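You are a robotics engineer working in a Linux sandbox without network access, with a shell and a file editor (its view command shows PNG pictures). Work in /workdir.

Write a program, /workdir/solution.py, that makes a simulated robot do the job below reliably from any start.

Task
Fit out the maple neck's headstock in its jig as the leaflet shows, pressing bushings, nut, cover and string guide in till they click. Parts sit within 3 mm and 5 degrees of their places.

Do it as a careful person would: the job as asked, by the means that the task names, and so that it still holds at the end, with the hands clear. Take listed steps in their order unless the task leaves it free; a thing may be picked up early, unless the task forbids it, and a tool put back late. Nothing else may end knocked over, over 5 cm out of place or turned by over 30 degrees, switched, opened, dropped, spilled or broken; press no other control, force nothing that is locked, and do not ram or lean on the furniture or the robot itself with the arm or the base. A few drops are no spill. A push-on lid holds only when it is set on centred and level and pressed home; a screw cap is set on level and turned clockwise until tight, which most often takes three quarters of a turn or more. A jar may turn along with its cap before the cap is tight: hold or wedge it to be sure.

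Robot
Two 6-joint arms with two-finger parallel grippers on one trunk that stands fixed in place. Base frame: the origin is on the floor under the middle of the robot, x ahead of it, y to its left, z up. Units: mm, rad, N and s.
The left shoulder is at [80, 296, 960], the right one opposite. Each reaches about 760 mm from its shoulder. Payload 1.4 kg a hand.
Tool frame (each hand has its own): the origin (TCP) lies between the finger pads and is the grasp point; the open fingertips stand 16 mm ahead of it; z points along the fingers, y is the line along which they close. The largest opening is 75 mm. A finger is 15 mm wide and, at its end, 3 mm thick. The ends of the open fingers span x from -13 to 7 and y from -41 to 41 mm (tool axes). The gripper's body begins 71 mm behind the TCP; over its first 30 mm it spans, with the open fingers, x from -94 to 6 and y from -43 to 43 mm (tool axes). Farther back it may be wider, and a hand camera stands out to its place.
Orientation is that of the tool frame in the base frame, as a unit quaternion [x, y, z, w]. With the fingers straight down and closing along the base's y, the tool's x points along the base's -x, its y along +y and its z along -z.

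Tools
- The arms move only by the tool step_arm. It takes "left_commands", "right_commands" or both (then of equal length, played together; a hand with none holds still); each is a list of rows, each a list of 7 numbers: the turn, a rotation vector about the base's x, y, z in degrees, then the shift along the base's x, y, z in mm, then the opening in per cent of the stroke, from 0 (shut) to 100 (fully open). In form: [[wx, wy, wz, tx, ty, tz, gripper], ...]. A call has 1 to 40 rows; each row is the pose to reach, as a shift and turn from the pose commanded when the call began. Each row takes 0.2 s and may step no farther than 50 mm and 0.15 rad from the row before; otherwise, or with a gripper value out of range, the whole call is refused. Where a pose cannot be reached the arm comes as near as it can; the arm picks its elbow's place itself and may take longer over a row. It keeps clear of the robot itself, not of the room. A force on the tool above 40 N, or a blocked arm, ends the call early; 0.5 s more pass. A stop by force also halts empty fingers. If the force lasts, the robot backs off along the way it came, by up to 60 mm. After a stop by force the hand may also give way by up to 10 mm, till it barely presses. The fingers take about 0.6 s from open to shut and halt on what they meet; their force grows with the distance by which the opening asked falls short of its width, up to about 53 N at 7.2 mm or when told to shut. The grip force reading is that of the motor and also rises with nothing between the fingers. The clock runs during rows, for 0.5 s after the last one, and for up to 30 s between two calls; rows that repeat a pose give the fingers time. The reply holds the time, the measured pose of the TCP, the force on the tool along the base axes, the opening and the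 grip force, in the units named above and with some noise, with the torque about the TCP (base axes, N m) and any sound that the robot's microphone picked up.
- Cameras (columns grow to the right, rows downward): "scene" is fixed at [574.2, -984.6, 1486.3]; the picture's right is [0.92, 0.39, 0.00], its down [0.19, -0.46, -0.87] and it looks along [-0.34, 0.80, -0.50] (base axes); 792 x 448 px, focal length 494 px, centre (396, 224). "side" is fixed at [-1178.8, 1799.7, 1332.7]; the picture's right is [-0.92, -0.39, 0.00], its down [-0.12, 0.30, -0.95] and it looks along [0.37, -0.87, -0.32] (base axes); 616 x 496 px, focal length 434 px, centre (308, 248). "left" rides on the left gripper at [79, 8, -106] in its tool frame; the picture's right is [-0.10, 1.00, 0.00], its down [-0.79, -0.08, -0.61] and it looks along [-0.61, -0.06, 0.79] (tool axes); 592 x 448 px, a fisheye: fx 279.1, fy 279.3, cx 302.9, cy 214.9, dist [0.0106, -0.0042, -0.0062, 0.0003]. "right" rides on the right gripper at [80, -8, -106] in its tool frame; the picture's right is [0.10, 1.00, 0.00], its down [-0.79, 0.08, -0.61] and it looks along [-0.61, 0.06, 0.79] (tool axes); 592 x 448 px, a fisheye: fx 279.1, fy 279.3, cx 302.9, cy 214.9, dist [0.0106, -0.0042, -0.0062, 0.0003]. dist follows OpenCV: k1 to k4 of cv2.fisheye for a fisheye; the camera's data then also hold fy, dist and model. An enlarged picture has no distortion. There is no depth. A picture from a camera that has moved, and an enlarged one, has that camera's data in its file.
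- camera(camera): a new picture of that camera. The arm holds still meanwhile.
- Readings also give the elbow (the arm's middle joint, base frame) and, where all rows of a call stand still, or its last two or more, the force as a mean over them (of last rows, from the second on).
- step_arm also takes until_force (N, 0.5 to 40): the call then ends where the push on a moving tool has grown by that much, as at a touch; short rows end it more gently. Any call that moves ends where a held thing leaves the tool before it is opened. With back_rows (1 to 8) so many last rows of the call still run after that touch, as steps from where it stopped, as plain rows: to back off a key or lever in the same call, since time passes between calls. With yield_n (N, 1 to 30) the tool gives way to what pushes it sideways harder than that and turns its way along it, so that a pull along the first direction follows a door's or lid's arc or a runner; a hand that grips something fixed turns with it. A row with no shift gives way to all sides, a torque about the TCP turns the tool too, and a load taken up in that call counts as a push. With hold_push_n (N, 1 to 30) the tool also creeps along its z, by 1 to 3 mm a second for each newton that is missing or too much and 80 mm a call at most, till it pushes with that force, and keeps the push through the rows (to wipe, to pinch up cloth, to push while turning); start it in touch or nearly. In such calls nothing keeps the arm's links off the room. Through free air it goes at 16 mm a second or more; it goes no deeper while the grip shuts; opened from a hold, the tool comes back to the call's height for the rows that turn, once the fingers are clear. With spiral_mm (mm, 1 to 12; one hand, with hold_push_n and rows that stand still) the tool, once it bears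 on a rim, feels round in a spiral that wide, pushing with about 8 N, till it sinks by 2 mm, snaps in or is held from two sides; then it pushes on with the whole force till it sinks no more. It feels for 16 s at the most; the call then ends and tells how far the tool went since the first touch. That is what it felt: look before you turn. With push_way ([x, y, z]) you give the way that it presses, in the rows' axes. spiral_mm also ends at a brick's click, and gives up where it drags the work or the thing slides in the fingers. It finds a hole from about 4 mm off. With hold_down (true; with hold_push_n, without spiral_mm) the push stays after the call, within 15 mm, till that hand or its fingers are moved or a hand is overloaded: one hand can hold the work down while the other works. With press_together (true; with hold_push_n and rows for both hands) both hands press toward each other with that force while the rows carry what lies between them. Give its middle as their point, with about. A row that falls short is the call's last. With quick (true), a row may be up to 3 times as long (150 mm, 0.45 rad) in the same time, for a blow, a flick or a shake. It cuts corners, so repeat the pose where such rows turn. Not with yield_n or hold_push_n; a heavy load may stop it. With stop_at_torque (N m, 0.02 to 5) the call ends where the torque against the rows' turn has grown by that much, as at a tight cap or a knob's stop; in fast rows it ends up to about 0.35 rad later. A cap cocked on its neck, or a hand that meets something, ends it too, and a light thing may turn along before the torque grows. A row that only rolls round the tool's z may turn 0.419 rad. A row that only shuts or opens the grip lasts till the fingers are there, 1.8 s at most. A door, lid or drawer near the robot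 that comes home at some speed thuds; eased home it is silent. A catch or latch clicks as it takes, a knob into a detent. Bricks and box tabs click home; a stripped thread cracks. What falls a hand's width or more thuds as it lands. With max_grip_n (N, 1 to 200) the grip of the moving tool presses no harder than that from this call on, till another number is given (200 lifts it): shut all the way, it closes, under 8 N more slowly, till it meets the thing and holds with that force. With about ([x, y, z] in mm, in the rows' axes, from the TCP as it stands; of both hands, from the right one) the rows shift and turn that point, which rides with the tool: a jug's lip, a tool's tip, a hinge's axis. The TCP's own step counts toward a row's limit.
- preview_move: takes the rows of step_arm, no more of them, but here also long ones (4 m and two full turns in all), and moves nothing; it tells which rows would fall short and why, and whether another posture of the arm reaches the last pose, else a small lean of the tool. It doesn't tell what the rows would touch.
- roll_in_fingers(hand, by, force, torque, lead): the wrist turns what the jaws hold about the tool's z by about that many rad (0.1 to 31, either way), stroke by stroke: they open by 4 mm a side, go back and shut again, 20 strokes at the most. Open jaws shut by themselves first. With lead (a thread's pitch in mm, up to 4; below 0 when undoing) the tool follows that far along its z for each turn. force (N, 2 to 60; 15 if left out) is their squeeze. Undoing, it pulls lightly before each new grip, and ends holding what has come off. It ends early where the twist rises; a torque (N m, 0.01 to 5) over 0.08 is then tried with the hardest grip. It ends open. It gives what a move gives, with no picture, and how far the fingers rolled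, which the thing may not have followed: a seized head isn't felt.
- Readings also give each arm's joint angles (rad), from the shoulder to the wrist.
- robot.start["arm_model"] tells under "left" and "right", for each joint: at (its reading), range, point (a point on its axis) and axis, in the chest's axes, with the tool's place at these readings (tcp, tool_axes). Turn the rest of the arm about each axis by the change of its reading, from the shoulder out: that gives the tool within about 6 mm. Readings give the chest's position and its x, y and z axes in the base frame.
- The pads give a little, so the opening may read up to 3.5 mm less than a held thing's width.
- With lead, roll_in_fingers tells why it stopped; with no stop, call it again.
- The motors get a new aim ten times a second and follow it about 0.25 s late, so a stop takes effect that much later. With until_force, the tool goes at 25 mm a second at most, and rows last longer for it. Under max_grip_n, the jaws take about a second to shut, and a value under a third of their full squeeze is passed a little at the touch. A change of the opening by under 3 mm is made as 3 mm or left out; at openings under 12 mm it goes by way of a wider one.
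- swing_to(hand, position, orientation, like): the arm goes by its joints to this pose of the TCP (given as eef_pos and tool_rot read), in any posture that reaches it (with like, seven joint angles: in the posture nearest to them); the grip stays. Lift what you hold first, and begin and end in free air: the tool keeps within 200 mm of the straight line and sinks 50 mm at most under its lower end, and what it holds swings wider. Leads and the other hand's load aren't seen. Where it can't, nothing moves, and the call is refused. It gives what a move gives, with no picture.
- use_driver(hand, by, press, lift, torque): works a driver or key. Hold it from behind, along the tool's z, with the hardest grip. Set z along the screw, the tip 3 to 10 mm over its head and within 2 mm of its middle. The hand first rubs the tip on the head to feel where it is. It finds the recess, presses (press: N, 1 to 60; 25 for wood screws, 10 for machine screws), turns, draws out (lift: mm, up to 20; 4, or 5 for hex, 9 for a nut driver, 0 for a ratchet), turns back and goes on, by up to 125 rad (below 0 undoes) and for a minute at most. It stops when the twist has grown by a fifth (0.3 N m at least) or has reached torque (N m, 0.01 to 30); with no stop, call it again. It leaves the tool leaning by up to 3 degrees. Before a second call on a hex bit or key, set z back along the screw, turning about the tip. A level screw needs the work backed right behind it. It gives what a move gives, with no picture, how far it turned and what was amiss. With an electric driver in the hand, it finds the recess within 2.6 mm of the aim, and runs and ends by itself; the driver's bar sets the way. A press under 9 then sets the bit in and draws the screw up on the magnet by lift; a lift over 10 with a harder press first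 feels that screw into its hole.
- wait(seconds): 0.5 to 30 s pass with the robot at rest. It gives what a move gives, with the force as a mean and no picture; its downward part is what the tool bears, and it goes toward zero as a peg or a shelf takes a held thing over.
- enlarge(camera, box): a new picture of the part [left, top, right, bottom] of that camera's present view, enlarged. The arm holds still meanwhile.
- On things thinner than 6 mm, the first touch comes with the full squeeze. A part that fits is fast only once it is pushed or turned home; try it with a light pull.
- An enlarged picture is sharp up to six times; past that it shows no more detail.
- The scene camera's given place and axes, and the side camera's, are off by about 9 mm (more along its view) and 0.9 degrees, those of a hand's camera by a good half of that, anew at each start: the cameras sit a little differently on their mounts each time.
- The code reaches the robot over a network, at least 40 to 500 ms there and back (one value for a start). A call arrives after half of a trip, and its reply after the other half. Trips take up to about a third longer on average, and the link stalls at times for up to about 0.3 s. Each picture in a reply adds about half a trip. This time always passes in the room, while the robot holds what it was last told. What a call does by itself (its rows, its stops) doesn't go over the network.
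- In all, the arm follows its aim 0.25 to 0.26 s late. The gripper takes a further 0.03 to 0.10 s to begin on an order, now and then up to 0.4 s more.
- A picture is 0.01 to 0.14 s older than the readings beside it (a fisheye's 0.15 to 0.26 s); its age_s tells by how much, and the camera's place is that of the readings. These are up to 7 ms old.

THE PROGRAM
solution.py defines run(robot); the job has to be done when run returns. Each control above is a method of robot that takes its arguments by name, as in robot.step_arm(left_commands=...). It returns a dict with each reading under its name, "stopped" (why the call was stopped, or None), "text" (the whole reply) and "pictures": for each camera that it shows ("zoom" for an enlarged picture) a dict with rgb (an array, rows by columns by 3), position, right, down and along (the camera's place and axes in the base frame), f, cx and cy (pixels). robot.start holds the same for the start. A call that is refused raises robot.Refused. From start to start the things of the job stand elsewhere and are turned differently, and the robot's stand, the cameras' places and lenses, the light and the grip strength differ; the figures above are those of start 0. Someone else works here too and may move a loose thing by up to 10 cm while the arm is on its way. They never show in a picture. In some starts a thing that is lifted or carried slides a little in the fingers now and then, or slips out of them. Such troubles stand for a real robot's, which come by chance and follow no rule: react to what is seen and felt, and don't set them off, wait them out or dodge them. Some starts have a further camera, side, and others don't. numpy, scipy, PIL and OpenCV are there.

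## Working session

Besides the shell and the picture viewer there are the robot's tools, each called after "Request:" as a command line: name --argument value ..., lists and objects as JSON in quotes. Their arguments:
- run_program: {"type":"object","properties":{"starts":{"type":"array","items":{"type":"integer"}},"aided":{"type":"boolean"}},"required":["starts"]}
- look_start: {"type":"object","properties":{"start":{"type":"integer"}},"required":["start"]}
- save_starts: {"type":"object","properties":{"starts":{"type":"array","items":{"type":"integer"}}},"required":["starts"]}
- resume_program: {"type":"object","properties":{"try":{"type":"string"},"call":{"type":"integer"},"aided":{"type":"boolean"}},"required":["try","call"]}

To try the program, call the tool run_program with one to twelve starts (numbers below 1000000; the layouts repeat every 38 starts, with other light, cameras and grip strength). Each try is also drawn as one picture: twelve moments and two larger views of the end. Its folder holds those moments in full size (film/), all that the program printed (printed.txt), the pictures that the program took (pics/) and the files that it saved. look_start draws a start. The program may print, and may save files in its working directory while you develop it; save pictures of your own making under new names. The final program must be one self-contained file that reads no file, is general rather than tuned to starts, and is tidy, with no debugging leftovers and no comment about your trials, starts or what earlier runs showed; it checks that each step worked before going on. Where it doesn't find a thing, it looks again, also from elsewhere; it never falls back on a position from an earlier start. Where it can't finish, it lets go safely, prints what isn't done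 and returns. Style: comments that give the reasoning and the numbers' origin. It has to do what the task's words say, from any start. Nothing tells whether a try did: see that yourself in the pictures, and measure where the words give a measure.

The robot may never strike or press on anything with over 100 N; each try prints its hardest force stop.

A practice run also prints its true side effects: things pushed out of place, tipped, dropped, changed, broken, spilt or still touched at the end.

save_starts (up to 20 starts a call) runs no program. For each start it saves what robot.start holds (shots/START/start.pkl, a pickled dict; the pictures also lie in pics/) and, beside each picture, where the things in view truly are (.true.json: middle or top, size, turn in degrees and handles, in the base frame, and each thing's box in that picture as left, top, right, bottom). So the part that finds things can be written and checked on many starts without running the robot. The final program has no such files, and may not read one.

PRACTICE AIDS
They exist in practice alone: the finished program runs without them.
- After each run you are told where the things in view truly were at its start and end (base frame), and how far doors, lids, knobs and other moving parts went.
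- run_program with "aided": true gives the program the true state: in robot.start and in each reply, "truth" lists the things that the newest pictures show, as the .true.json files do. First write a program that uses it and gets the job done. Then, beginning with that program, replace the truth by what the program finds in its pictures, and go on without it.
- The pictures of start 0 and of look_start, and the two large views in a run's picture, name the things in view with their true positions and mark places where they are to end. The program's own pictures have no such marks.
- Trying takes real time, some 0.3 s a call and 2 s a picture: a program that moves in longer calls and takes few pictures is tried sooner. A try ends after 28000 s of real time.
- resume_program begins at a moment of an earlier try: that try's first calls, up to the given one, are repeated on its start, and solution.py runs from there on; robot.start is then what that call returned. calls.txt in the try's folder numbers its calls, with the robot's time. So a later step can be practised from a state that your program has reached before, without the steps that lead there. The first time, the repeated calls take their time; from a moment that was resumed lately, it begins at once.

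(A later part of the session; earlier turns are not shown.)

View /workdir/v/a.png

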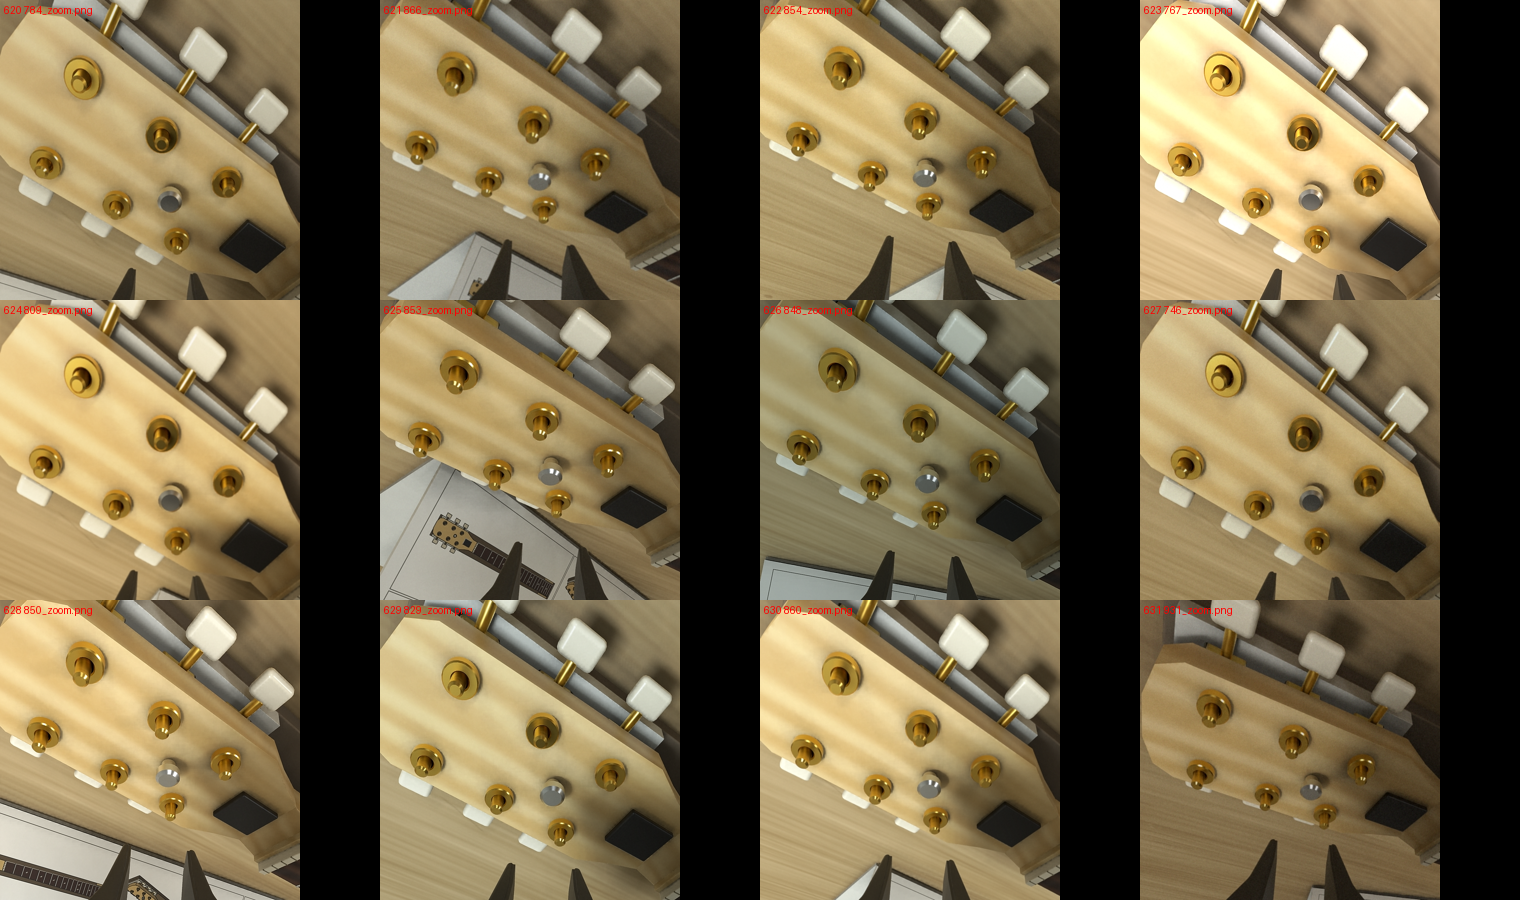

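Request:
run_program --starts '[632,633,634,635,636,637,638,639,640,641,642,643]'

```text
start 632: the program ran to its end; ended at 1543 s after 745 calls; force stops 0; side effects: none; picture: runs/072_start632/film.png
truly, at the start (base frame, mm): fretted maple neck middle [314.0, 141.0, 753.0], turned -88.0 degrees; gold machine head middle [428.0, 45.0, 760.0], turned -93.0 degrees; gold machine head middle [438.0, -13.0, 760.0], turned -93.0 degrees; gold machine head middle [424.0, 85.0, 760.0], turned -86.0 degrees; gold machine head middle [323.0, -282.0, 760.0], turned -177.0 degrees; gold machine head middle [464.0, -90.0, 760.0], turned 151.0 degrees; gold machine head middle [414.0, -114.0, 760.0], turned 13.0 degrees; gold bushing middle [413.0, 449.0, 757.0], turned -85.0 degrees; gold bushing middle [416.0, 416.0, 757.0], turned -90.0 degrees; gold bushing middle [425.0, 376.0, 757.0], turned -90.0 degrees; gold bushing middle [436.0, 333.0, 757.0], turned -82.0 degrees; gold bushing middle [425.0, 302.0, 757.0], turned -90.0 degrees; gold bushing middle [420.0, 256.0, 757.0], turned -93.0 degrees; truss rod cover middle [425.0, 215.0, 753.0], turned -90.0 degrees; silver string guide middle [425.0, 173.0, 753.0], turned -90.0 degrees; white string nut middle [425.0, 137.0, 757.0], turned -90.0 degrees
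truly, at the end (base frame, mm): fretted maple neck middle [525.0, 103.0, 784.0], turned -90.0 degrees; gold machine head middle [559.0, -153.0, 777.0], turned -90.0 degrees; gold machine head middle [559.0, -115.0, 777.0], turned -90.0 degrees; gold machine head middle [491.0, -191.0, 777.0], turned 90.0 degrees; gold machine head middle [559.0, -191.0, 777.0], turned -90.0 degrees; gold machine head middle [491.0, -115.0, 777.0], turned 90.0 degrees; gold machine head middle [491.0, -153.0, 777.0], turned 90.0 degrees; gold bushing middle [505.0, -152.0, 783.0], turned 154.0 degrees; gold bushing middle [505.0, -114.0, 783.0], turned -120.0 degrees; gold bushing middle [547.0, -114.0, 783.0], turned 165.0 degrees; gold bushing middle [547.0, -190.0, 783.0], turned 180.0 degrees; gold bushing middle [547.0, -152.0, 783.0], turned 136.0 degrees; gold bushing middle [505.0, -190.0, 783.0], turned 104.0 degrees; truss rod cover middle [525.0, -76.0, 783.0], turned -90.0 degrees; silver string guide middle [526.0, -133.0, 786.0], turned -135.0 degrees; white string nut middle [525.0, -38.0, 797.0], turned -90.0 degrees
The headstock is fitted out.

start 633: the program ran to its end; ended at 1545 s after 843 calls; force stops 0; side effects: none; picture: runs/072_start633/film.png
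truly, at the start (base frame, mm): fretted maple neck middle [415.0, 14.0, 753.0], turned -90.0 degrees; gold machine head middle [513.0, -34.0, 760.0], turned -69.0 degrees; gold machine head middle [541.0, -86.0, 760.0], turned 102.0 degrees; gold machine head middle [532.0, -152.0, 760.0], turned -94.0 degrees; gold machine head middle [454.0, -348.0, 760.0], turned 111.0 degrees; gold machine head middle [496.0, -212.0, 760.0], turned -12.0 degrees; gold machine head middle [536.0, -349.0, 760.0], turned -104.0 degrees; gold bushing middle [534.0, 348.0, 757.0], turned -86.0 degrees; gold bushing middle [517.0, 307.0, 757.0], turned -86.0 degrees; gold bushing middle [536.0, 271.0, 757.0], turned -87.0 degrees; gold bushing middle [525.0, 239.0, 757.0], turned -90.0 degrees; gold bushing middle [538.0, 200.0, 757.0], turned -91.0 degrees; gold bushing middle [525.0, 166.0, 757.0], turned -74.0 degrees; truss rod cover middle [525.0, 115.0, 753.0], turned -90.0 degrees; silver string guide middle [525.0, 73.0, 753.0], turned -90.0 degrees; white string nut middle [525.0, 47.0, 757.0], turned -92.0 degrees
truly, at the end (base frame, mm): fretted maple neck middle [624.0, 3.0, 784.0], turned -90.0 degrees; gold machine head middle [659.0, -290.0, 777.0], turned -90.0 degrees; gold machine head middle [591.0, -215.0, 777.0], turned 90.0 degrees; gold machine head middle [659.0, -253.0, 777.0], turned -90.0 degrees; gold machine head middle [591.0, -253.0, 777.0], turned 90.0 degrees; gold machine head middle [591.0, -291.0, 777.0], turned 90.0 degrees; gold machine head middle [659.0, -214.0, 777.0], turned -90.0 degrees; gold bushing middle [645.0, -290.0, 783.0], turned 164.0 degrees; gold bushing middle [603.0, -290.0, 783.0], turned 168.0 degrees; gold bushing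 middle [603.0, -252.0, 783.0], turned -177.0 degrees; gold bushing middle [603.0, -214.0, 783.0], turned -149.0 degrees; gold bushing middle [645.0, -252.0, 783.0], turned 179.0 degrees; gold bushing middle [645.0, -214.0, 783.0], turned -84.0 degrees; truss rod cover middle [624.0, -176.0, 783.0], turned -90.0 degrees; silver string guide middle [624.0, -233.0, 786.0], turned -136.0 degrees; white string nut middle [624.0, -138.0, 797.0], turned -90.0 degrees
The headstock is fitted out.

start 634: the program ran to its end; ended at 1671 s after 831 calls; force stops 0; side effects: none; picture: runs/072_start634/film.png
truly, at the start (base frame, mm): fretted maple neck middle [330.0, -48.0, 753.0], turned -90.0 degrees; gold machine head middle [404.0, -233.0, 760.0], turned -44.0 degrees; gold machine head middle [469.0, -128.0, 764.0], turned -49.0 degrees; gold machine head middle [268.0, 81.0, 760.0], turned 3.0 degrees; gold machine head middle [421.0, -311.0, 760.0], turned 26.0 degrees; gold machine head middle [434.0, -411.0, 760.0], turned -56.0 degrees; gold machine head middle [298.0, -449.0, 760.0], turned 153.0 degrees; gold bushing middle [416.0, 294.0, 757.0], turned -94.0 degrees; gold bushing middle [425.0, 263.0, 757.0], turned -90.0 degrees; gold bushing middle [430.0, 231.0, 757.0], turned -90.0 degrees; gold bushing middle [435.0, 195.0, 757.0], turned -81.0 degrees; gold bushing middle [422.0, 159.0, 757.0], turned -106.0 degrees; gold bushing middle [427.0, 127.0, 757.0], turned -89.0 degrees; truss rod cover middle [425.0, 65.0, 753.0], turned -90.0 degrees; silver string guide middle [425.0, 23.0, 753.0], turned -90.0 degrees; white string nut middle [425.0, -13.0, 757.0], turned -90.0 degrees
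truly, at the end (base frame, mm): fretted maple neck middle [525.0, -47.0, 784.0], turned -90.0 degrees; gold machine head middle [559.0, -303.0, 777.0], turned -90.0 degrees; gold machine head middle [491.0, -341.0, 777.0], turned 90.0 degrees; gold machine head middle [559.0, -265.0, 777.0], turned -90.0 degrees; gold machine head middle [491.0, -265.0, 777.0], turned 90.0 degrees; gold machine head middle [559.0, -341.0, 777.0], turned -90.0 degrees; gold machine head middle [491.0, -303.0, 777.0], turned 90.0 degrees; gold bushing middle [503.0, -302.0, 783.0], turned 180.0 degrees; gold bushing middle [503.0, -264.0, 783.0], turned -105.0 degrees; gold bushing middle [503.0, -340.0, 783.0], turned -180.0 degrees; gold bushing middle [545.0, -340.0, 783.0], turned -150.0 degrees; gold bushing middle [545.0, -302.0, 783.0], turned -170.0 degrees; gold bushing middle [545.0, -264.0, 783.0], turned -118.0 degrees; truss rod cover middle [524.0, -226.0, 783.0], turned -90.0 degrees; silver string guide middle [524.0, -283.0, 786.0], turned -120.0 degrees; white string nut middle [524.0, -188.0, 797.0], turned -90.0 degrees
The headstock is fitted out.

start 635: the program ran to its end; ended at 1420 s after 688 calls; force stops 0; side effects: none; picture: runs/072_start635/film.png
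truly, at the start (base frame, mm): fretted maple neck middle [320.0, -17.0, 753.0], turned -88.0 degrees; gold machine head middle [422.0, -43.0, 760.0], turned -89.0 degrees; gold machine head middle [406.0, -95.0, 760.0], turned -176.0 degrees; gold machine head middle [439.0, -193.0, 760.0], turned -57.0 degrees; gold machine head middle [437.0, -292.0, 760.0], turned 61.0 degrees; gold machine head middle [301.0, -401.0, 760.0], turned -93.0 degrees; gold machine head middle [409.0, -401.0, 760.0], turned 101.0 degrees; gold bushing middle [439.0, 298.0, 757.0], turned -92.0 degrees; gold bushing middle [415.0, 260.0, 757.0], turned -94.0 degrees; gold bushing middle [414.0, 221.0, 757.0], turned -82.0 degrees; gold bushing middle [417.0, 185.0, 757.0], turned -89.0 degrees; gold bushing middle [425.0, 152.0, 757.0], turned -90.0 degrees; gold bushing middle [430.0, 108.0, 757.0], turned -92.0 degrees; truss rod cover middle [425.0, 65.0, 753.0], turned -90.0 degrees; silver string guide middle [425.0, 23.0, 753.0], turned -90.0 degrees; white string nut middle [425.0, -13.0, 757.0], turned -90.0 degrees
truly, at the end (base frame, mm): fretted maple neck middle [525.0, -47.0, 784.0], turned -90.0 degrees; gold machine head middle [559.0, -340.0, 777.0], turned -90.0 degrees; gold machine head middle [491.0, -340.0, 777.0], turned 90.0 degrees; gold machine head middle [559.0, -264.0, 777.0], turned -90.0 degrees; gold machine head middle [491.0, -264.0, 777.0], turned 90.0 degrees; gold machine head middle [559.0, -302.0, 777.0], turned -90.0 degrees; gold machine head middle [491.0, -302.0, 777.0], turned 90.0 degrees; gold bushing middle [546.0, -340.0, 783.0], turned 149.0 degrees; gold bushing middle [504.0, -264.0, 783.0], turned 144.0 degrees; gold bushing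 middle [504.0, -340.0, 783.0], turned 126.0 degrees; gold bushing middle [504.0, -302.0, 783.0], turned 151.0 degrees; gold bushing middle [546.0, -302.0, 783.0], turned -164.0 degrees; gold bushing middle [546.0, -264.0, 783.0], turned 163.0 degrees; truss rod cover middle [525.0, -226.0, 783.0], turned -90.0 degrees; silver string guide middle [525.0, -283.0, 786.0], turned -134.0 degrees; white string nut middle [525.0, -187.0, 797.0], turned -90.0 degrees
The headstock is fitted out.

start 636: the program ran to its end; ended at 1527 s after 785 calls; force stops 0; side effects: none; picture: runs/072_start636/film.png
truly, at the start (base frame, mm): fretted maple neck middle [426.0, 6.0, 753.0], turned -91.0 degrees; gold machine head middle [522.0, -57.0, 760.0], turned -146.0 degrees; gold machine head middle [504.0, -129.0, 760.0], turned 153.0 degrees; gold machine head middle [631.0, -409.0, 760.0], turned 65.0 degrees; gold machine head middle [533.0, -210.0, 760.0], turned 169.0 degrees; gold machine head middle [521.0, -338.0, 760.0], turned 78.0 degrees; gold machine head middle [455.0, -428.0, 760.0], turned 90.0 degrees; gold bushing middle [535.0, 303.0, 757.0], turned -93.0 degrees; gold bushing middle [525.0, 263.0, 757.0], turned -90.0 degrees; gold bushing middle [537.0, 113.0, 757.0], turned -90.0 degrees; truss rod cover middle [525.0, 65.0, 753.0], turned -90.0 degrees; silver string guide middle [525.0, 23.0, 753.0], turned -90.0 degrees; white string nut middle [525.0, -13.0, 757.0], turned -90.0 degrees
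truly, at the end (base frame, mm): fretted maple neck middle [624.0, -47.0, 784.0], turned -90.0 degrees; gold machine head middle [659.0, -265.0, 777.0], turned -90.0 degrees; gold machine head middle [659.0, -341.0, 777.0], turned -90.0 degrees; gold machine head middle [591.0, -341.0, 777.0], turned 90.0 degrees; gold machine head middle [659.0, -303.0, 777.0], turned -90.0 degrees; gold machine head middle [591.0, -265.0, 777.0], turned 90.0 degrees; gold machine head middle [591.0, -303.0, 777.0], turned 90.0 degrees; gold bushing middle [646.0, -264.0, 783.0], turned 176.0 degrees; gold bushing middle [646.0, -340.0, 783.0], turned -165.0 degrees; gold bushing middle [604.0, -264.0, 783.0], turned 155.0 degrees; gold bushing middle [646.0, -302.0, 783.0], turned 156.0 degrees; gold bushing middle [604.0, -302.0, 783.0], turned -174.0 degrees; gold bushing middle [604.0, -340.0, 783.0], turned -165.0 degrees; truss rod cover middle [625.0, -226.0, 783.0], turned -90.0 degrees; silver string guide middle [625.0, -283.0, 786.0], turned -119.0 degrees; white string nut middle [625.0, -188.0, 797.0], turned -90.0 degrees
The headstock is fitted out.

start 637: the program ran to its end; ended at 1571 s after 749 calls; force stops 0; side effects: none; picture: runs/072_start637/film.png
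truly, at the start (base frame, mm): fretted maple neck middle [383.0, -2.0, 753.0], turned -91.0 degrees; gold machine head middle [487.0, -83.0, 760.0], turned 139.0 degrees; gold machine head middle [464.0, -291.0, 760.0], turned 84.0 degrees; gold machine head middle [512.0, -157.0, 760.0], turned 7.0 degrees; gold machine head middle [468.0, -237.0, 760.0], turned -84.0 degrees; gold machine head middle [617.0, -404.0, 760.0], turned -34.0 degrees; gold machine head middle [480.0, -367.0, 760.0], turned 29.0 degrees; gold bushing middle [483.0, 299.0, 757.0], turned -84.0 degrees; gold bushing middle [475.0, 263.0, 757.0], turned -90.0 degrees; gold bushing middle [475.0, 226.0, 757.0], turned -90.0 degrees; gold bushing middle [475.0, 189.0, 757.0], turned -90.0 degrees; gold bushing middle [483.0, 151.0, 757.0], turned -94.0 degrees; gold bushing middle [469.0, 106.0, 757.0], turned -76.0 degrees; truss rod cover middle [475.0, 65.0, 753.0], turned -90.0 degrees; silver string guide middle [475.0, 23.0, 753.0], turned -90.0 degrees; white string nut middle [475.0, -13.0, 757.0], turned -90.0 degrees
truly, at the end (base frame, mm): fretted maple neck middle [575.0, -47.0, 784.0], turned -90.0 degrees; gold machine head middle [541.0, -303.0, 777.0], turned 90.0 degrees; gold machine head middle [541.0, -265.0, 777.0], turned 90.0 degrees; gold machine head middle [609.0, -303.0, 777.0], turned -90.0 degrees; gold machine head middle [609.0, -265.0, 777.0], turned -90.0 degrees; gold machine head middle [541.0, -341.0, 777.0], turned 90.0 degrees; gold machine head middle [609.0, -341.0, 777.0], turned -90.0 degrees; gold bushing middle [596.0, -302.0, 783.0], turned -157.0 degrees; gold bushing middle [554.0, -340.0, 783.0], turned -149.0 degrees; gold bushing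 middle [554.0, -264.0, 783.0], turned -134.0 degrees; gold bushing middle [596.0, -340.0, 783.0], turned -165.0 degrees; gold bushing middle [554.0, -302.0, 783.0], turned -152.0 degrees; gold bushing middle [596.0, -264.0, 783.0], turned -122.0 degrees; truss rod cover middle [575.0, -226.0, 783.0], turned -90.0 degrees; silver string guide middle [575.0, -283.0, 786.0], turned -135.0 degrees; white string nut middle [575.0, -188.0, 797.0], turned -90.0 degrees
The headstock is fitted out.

start 638: the program ran to its end; ended at 1523 s after 765 calls; force stops 0; side effects: none; picture: runs/072_start638/film.png
truly, at the start (base frame, mm): fretted maple neck middle [376.0, 63.0, 753.0], turned -90.0 degrees; gold machine head middle [479.0, -59.0, 760.0], turned -61.0 degrees; gold machine head middle [472.0, 36.0, 760.0], turned 106.0 degrees; gold machine head middle [519.0, -269.0, 760.0], turned 9.0 degrees; gold machine head middle [458.0, -346.0, 760.0], turned -111.0 degrees; gold machine head middle [476.0, -133.0, 760.0], turned -118.0 degrees; gold machine head middle [504.0, -213.0, 760.0], turned -72.0 degrees; gold bushing middle [464.0, 404.0, 757.0], turned -90.0 degrees; gold bushing middle [467.0, 360.0, 757.0], turned -101.0 degrees; gold bushing middle [482.0, 324.0, 757.0], turned -93.0 degrees; gold bushing middle [467.0, 283.0, 757.0], turned -91.0 degrees; gold bushing middle [483.0, 247.0, 757.0], turned -89.0 degrees; gold bushing middle [479.0, 205.0, 757.0], turned -94.0 degrees; truss rod cover middle [475.0, 165.0, 753.0], turned -90.0 degrees; silver string guide middle [475.0, 123.0, 753.0], turned -90.0 degrees; white string nut middle [475.0, 92.0, 757.0], turned -91.0 degrees
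truly, at the end (base frame, mm): fretted maple neck middle [575.0, 52.0, 784.0], turned -90.0 degrees; gold machine head middle [609.0, -203.0, 777.0], turned -90.0 degrees; gold machine head middle [541.0, -241.0, 777.0], turned 90.0 degrees; gold machine head middle [541.0, -165.0, 777.0], turned 90.0 degrees; gold machine head middle [609.0, -165.0, 777.0], turned -90.0 degrees; gold machine head middle [541.0, -203.0, 777.0], turned 90.0 degrees; gold machine head middle [609.0, -241.0, 777.0], turned -90.0 degrees; gold bushing middle [555.0, -165.0, 783.0], turned -150.0 degrees; gold bushing middle [597.0, -203.0, 783.0], turned -166.0 degrees; gold bushing middle [597.0, -165.0, 783.0], turned -148.0 degrees; gold bushing middle [555.0, -203.0, 783.0], turned -120.0 degrees; gold bushing middle [597.0, -241.0, 783.0], turned -165.0 degrees; gold bushing middle [555.0, -241.0, 783.0], turned -105.0 degrees; truss rod cover middle [575.0, -127.0, 783.0], turned -90.0 degrees; silver string guide middle [576.0, -184.0, 786.0], turned -119.0 degrees; white string nut middle [575.0, -88.0, 797.0], turned -90.0 degrees
The headstock is fitted out.

start 639: the program ran to its end; ended at 1306 s after 691 calls; force stops 0; side effects: none; picture: runs/072_start639/film.png
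truly, at the start (base frame, mm): fretted maple neck middle [376.0, -79.0, 753.0], turned -91.0 degrees; gold machine head middle [464.0, -146.0, 760.0], turned 51.0 degrees; gold machine head middle [472.0, -217.0, 760.0], turned -114.0 degrees; gold machine head middle [471.0, -356.0, 760.0], turned -7.0 degrees; gold machine head middle [467.0, -302.0, 760.0], turned -95.0 degrees; gold machine head middle [569.0, -454.0, 760.0], turned -116.0 degrees; gold machine head middle [506.0, -434.0, 760.0], turned -156.0 degrees; gold bushing middle [465.0, 246.0, 757.0], turned -97.0 degrees; gold bushing middle [465.0, 208.0, 757.0], turned -92.0 degrees; gold bushing middle [470.0, 169.0, 757.0], turned -85.0 degrees; gold bushing middle [463.0, 134.0, 757.0], turned -84.0 degrees; gold bushing middle [475.0, 102.0, 757.0], turned -90.0 degrees; gold bushing middle [463.0, 71.0, 757.0], turned -95.0 degrees; truss rod cover middle [475.0, 15.0, 753.0], turned -90.0 degrees; silver string guide middle [475.0, -27.0, 753.0], turned -90.0 degrees; white string nut middle [475.0, -63.0, 757.0], turned -90.0 degrees
truly, at the end (base frame, mm): fretted maple neck middle [574.0, -97.0, 784.0], turned -90.0 degrees; gold machine head middle [541.0, -314.0, 777.0], turned 90.0 degrees; gold machine head middle [609.0, -390.0, 777.0], turned -90.0 degrees; gold machine head middle [541.0, -352.0, 777.0], turned 90.0 degrees; gold machine head middle [609.0, -314.0, 777.0], turned -90.0 degrees; gold machine head middle [609.0, -352.0, 777.0], turned -90.0 degrees; gold machine head middle [541.0, -390.0, 777.0], turned 90.0 degrees; gold bushing middle [554.0, -314.0, 783.0], turned 156.0 degrees; gold bushing middle [554.0, -352.0, 783.0], turned -167.0 degrees; gold bushing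 middle [554.0, -390.0, 783.0], turned 171.0 degrees; gold bushing middle [596.0, -390.0, 783.0], turned 170.0 degrees; gold bushing middle [596.0, -352.0, 783.0], turned -120.0 degrees; gold bushing middle [596.0, -314.0, 783.0], turned -110.0 degrees; truss rod cover middle [575.0, -276.0, 783.0], turned -89.0 degrees; silver string guide middle [575.0, -333.0, 786.0], turned -119.0 degrees; white string nut middle [575.0, -237.0, 797.0], turned -90.0 degrees
The headstock is fitted out.

start 640: the program ran to its end; ended at 1441 s after 740 calls; force stops 0; side effects: none; picture: runs/072_start640/film.png
truly, at the start (base frame, mm): fretted maple neck middle [336.0, -22.0, 753.0], turned -89.0 degrees; gold machine head middle [426.0, -122.0, 760.0], turned 21.0 degrees; gold machine head middle [267.0, -156.0, 760.0], turned 6.0 degrees; gold machine head middle [418.0, -224.0, 760.0], turned -92.0 degrees; gold machine head middle [414.0, -278.0, 760.0], turned -32.0 degrees; gold machine head middle [484.0, -416.0, 760.0], turned 4.0 degrees; gold machine head middle [444.0, -347.0, 760.0], turned -91.0 degrees; gold bushing middle [421.0, 308.0, 757.0], turned -83.0 degrees; gold bushing middle [433.0, 261.0, 757.0], turned -93.0 degrees; gold bushing middle [432.0, 224.0, 757.0], turned -91.0 degrees; gold bushing middle [434.0, 182.0, 757.0], turned -100.0 degrees; gold bushing middle [425.0, 152.0, 757.0], turned -90.0 degrees; gold bushing middle [434.0, 114.0, 757.0], turned -93.0 degrees; truss rod cover middle [425.0, 65.0, 753.0], turned -90.0 degrees; silver string guide middle [425.0, 23.0, 753.0], turned -90.0 degrees; white string nut middle [425.0, -13.0, 757.0], turned -90.0 degrees
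truly, at the end (base frame, mm): fretted maple neck middle [524.0, -48.0, 784.0], turned -90.0 degrees; gold machine head middle [491.0, -303.0, 777.0], turned 90.0 degrees; gold machine head middle [491.0, -341.0, 777.0], turned 90.0 degrees; gold machine head middle [559.0, -303.0, 777.0], turned -90.0 degrees; gold machine head middle [559.0, -341.0, 777.0], turned -90.0 degrees; gold machine head middle [491.0, -265.0, 777.0], turned 90.0 degrees; gold machine head middle [559.0, -265.0, 777.0], turned -90.0 degrees; gold bushing middle [503.0, -341.0, 783.0], turned -173.0 degrees; gold bushing middle [503.0, -303.0, 783.0], turned 148.0 degrees; gold bushing middle [545.0, -341.0, 783.0], turned 179.0 degrees; gold bushing middle [503.0, -265.0, 783.0], turned 175.0 degrees; gold bushing middle [545.0, -303.0, 783.0], turned -119.0 degrees; gold bushing middle [545.0, -265.0, 783.0], turned -77.0 degrees; truss rod cover middle [524.0, -227.0, 783.0], turned -90.0 degrees; silver string guide middle [524.0, -284.0, 786.0], turned -132.0 degrees; white string nut middle [524.0, -188.0, 797.0], turned -90.0 degrees
The headstock is fitted out.

start 641: the program ran to its end; ended at 1397 s after 697 calls; force stops 0; side effects: none; picture: runs/072_start641/film.png
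truly, at the start (base frame, mm): fretted maple neck middle [374.0, -68.0, 753.0], turned -92.0 degrees; gold machine head middle [494.0, -126.0, 760.0], turned 20.0 degrees; gold machine head middle [493.0, -199.0, 760.0], turned 32.0 degrees; gold machine head middle [496.0, -334.0, 760.0], turned -102.0 degrees; gold machine head middle [493.0, -483.0, 760.0], turned 35.0 degrees; gold machine head middle [346.0, -443.0, 760.0], turned 134.0 degrees; gold machine head middle [485.0, -405.0, 760.0], turned -4.0 degrees; gold bushing middle [483.0, 253.0, 757.0], turned -84.0 degrees; gold bushing middle [482.0, 220.0, 757.0], turned 148.0 degrees; gold bushing middle [465.0, 169.0, 757.0], turned -92.0 degrees; gold bushing middle [475.0, 139.0, 757.0], turned -90.0 degrees; gold bushing middle [475.0, 102.0, 757.0], turned -90.0 degrees; gold bushing middle [481.0, 54.0, 757.0], turned -82.0 degrees; truss rod cover middle [475.0, 15.0, 753.0], turned -90.0 degrees; silver string guide middle [475.0, -27.0, 753.0], turned -90.0 degrees; white string nut middle [475.0, -63.0, 757.0], turned -90.0 degrees
truly, at the end (base frame, mm): fretted maple neck middle [575.0, -97.0, 784.0], turned -90.0 degrees; gold machine head middle [609.0, -353.0, 777.0], turned -90.0 degrees; gold machine head middle [541.0, -391.0, 777.0], turned 90.0 degrees; gold machine head middle [609.0, -315.0, 777.0], turned -90.0 degrees; gold machine head middle [541.0, -314.0, 777.0], turned 90.0 degrees; gold machine head middle [541.0, -353.0, 777.0], turned 90.0 degrees; gold machine head middle [609.0, -391.0, 777.0], turned -90.0 degrees; gold bushing middle [554.0, -352.0, 783.0], turned 173.0 degrees; gold bushing middle [554.0, -390.0, 783.0], turned 58.0 degrees; gold bushing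 middle [554.0, -314.0, 783.0], turned 179.0 degrees; gold bushing middle [596.0, -390.0, 783.0], turned 150.0 degrees; gold bushing middle [596.0, -352.0, 783.0], turned 179.0 degrees; gold bushing middle [596.0, -314.0, 783.0], turned -156.0 degrees; truss rod cover middle [575.0, -276.0, 783.0], turned -90.0 degrees; silver string guide middle [575.0, -333.0, 786.0], turned -119.0 degrees; white string nut middle [575.0, -237.0, 797.0], turned -90.0 degrees
The headstock is fitted out.

start 642: the program ran to its end; ended at 1508 s after 680 calls; force stops 0; side effects: none; picture: runs/072_start642/film.png
truly, at the start (base frame, mm): fretted maple neck middle [311.0, -88.0, 753.0], turned -92.0 degrees; gold machine head middle [432.0, -358.0, 760.0], turned 38.0 degrees; gold machine head middle [434.0, -235.0, 760.0], turned 153.0 degrees; gold machine head middle [408.0, -288.0, 760.0], turned -89.0 degrees; gold machine head middle [401.0, -135.0, 760.0], turned 178.0 degrees; gold machine head middle [430.0, -485.0, 760.0], turned 15.0 degrees; gold machine head middle [424.0, -408.0, 760.0], turned 94.0 degrees; gold bushing middle [416.0, 264.0, 757.0], turned -92.0 degrees; gold bushing middle [412.0, 218.0, 757.0], turned -86.0 degrees; gold bushing middle [437.0, 171.0, 757.0], turned -94.0 degrees; gold bushing middle [425.0, 139.0, 757.0], turned -90.0 degrees; gold bushing middle [418.0, 100.0, 757.0], turned -92.0 degrees; gold bushing middle [438.0, 61.0, 757.0], turned -87.0 degrees; truss rod cover middle [425.0, 15.0, 753.0], turned -90.0 degrees; silver string guide middle [425.0, -27.0, 753.0], turned -90.0 degrees; white string nut middle [425.0, -63.0, 757.0], turned -90.0 degrees
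truly, at the end (base frame, mm): fretted maple neck middle [524.0, -98.0, 784.0], turned -90.0 degrees; gold machine head middle [491.0, -391.0, 777.0], turned 90.0 degrees; gold machine head middle [491.0, -353.0, 777.0], turned 90.0 degrees; gold machine head middle [559.0, -315.0, 777.0], turned -90.0 degrees; gold machine head middle [559.0, -353.0, 777.0], turned -90.0 degrees; gold machine head middle [559.0, -391.0, 777.0], turned -90.0 degrees; gold machine head middle [491.0, -315.0, 777.0], turned 90.0 degrees; gold bushing middle [503.0, -391.0, 783.0], turned 150.0 degrees; gold bushing middle [503.0, -315.0, 783.0], turned 140.0 degrees; gold bushing middle [503.0, -353.0, 783.0], turned 146.0 degrees; gold bushing middle [545.0, -391.0, 783.0], turned -164.0 degrees; gold bushing middle [545.0, -353.0, 783.0], turned -165.0 degrees; gold bushing middle [545.0, -315.0, 783.0], turned -119.0 degrees; truss rod cover middle [524.0, -277.0, 783.0], turned -90.0 degrees; silver string guide middle [524.0, -334.0, 786.0], turned -134.0 degrees; white string nut middle [524.0, -238.0, 797.0], turned -90.0 degrees
The headstock is fitted out.

start 643: the program ran to its end; ended at 1471 s after 702 calls; force stops 0; side effects: none; picture: runs/072_start643/film.png
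truly, at the start (base frame, mm): fretted maple neck middle [416.0, -90.0, 753.0], turned -90.0 degrees; gold machine head middle [524.0, -81.0, 760.0], turned 44.0 degrees; gold machine head middle [524.0, -162.0, 760.0], turned 143.0 degrees; gold machine head middle [523.0, -254.0, 760.0], turned -3.0 degrees; gold machine head middle [573.0, -450.0, 760.0], turned -113.0 degrees; gold machine head middle [537.0, -339.0, 760.0], turned 74.0 degrees; gold machine head middle [568.0, -391.0, 760.0], turned 83.0 degrees; gold bushing middle [518.0, 313.0, 757.0], turned -96.0 degrees; gold bushing middle [518.0, 269.0, 757.0], turned -98.0 degrees; gold bushing middle [525.0, 226.0, 757.0], turned -90.0 degrees; gold bushing middle [515.0, 195.0, 757.0], turned -91.0 degrees; gold bushing middle [525.0, 152.0, 757.0], turned -90.0 degrees; gold bushing middle [514.0, 109.0, 757.0], turned -85.0 degrees; truss rod cover middle [525.0, 65.0, 753.0], turned -90.0 degrees; white string nut middle [525.0, -13.0, 757.0], turned -90.0 degrees
truly, at the end (base frame, mm): fretted maple neck middle [624.0, -48.0, 784.0], turned -90.0 degrees; gold machine head middle [659.0, -341.0, 777.0], turned -90.0 degrees; gold machine head middle [591.0, -341.0, 777.0], turned 90.0 degrees; gold machine head middle [659.0, -303.0, 777.0], turned -90.0 degrees; gold machine head middle [659.0, -265.0, 777.0], turned -90.0 degrees; gold machine head middle [591.0, -303.0, 777.0], turned 90.0 degrees; gold machine head middle [591.0, -265.0, 777.0], turned 90.0 degrees; gold bushing middle [603.0, -341.0, 783.0], turned -138.0 degrees; gold bushing middle [645.0, -341.0, 783.0], turned 173.0 degrees; gold bushing middle [603.0, -265.0, 783.0], turned 165.0 degrees; gold bushing middle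 [603.0, -303.0, 783.0], turned -166.0 degrees; gold bushing middle [645.0, -303.0, 783.0], turned 179.0 degrees; gold bushing middle [645.0, -265.0, 783.0], turned -133.0 degrees; truss rod cover middle [624.0, -227.0, 783.0], turned -90.0 degrees; silver string guide middle [624.0, -284.0, 786.0], turned -120.0 degrees; white string nut middle [624.0, -188.0, 797.0], turned -90.0 degrees
The headstock is fitted out.
```

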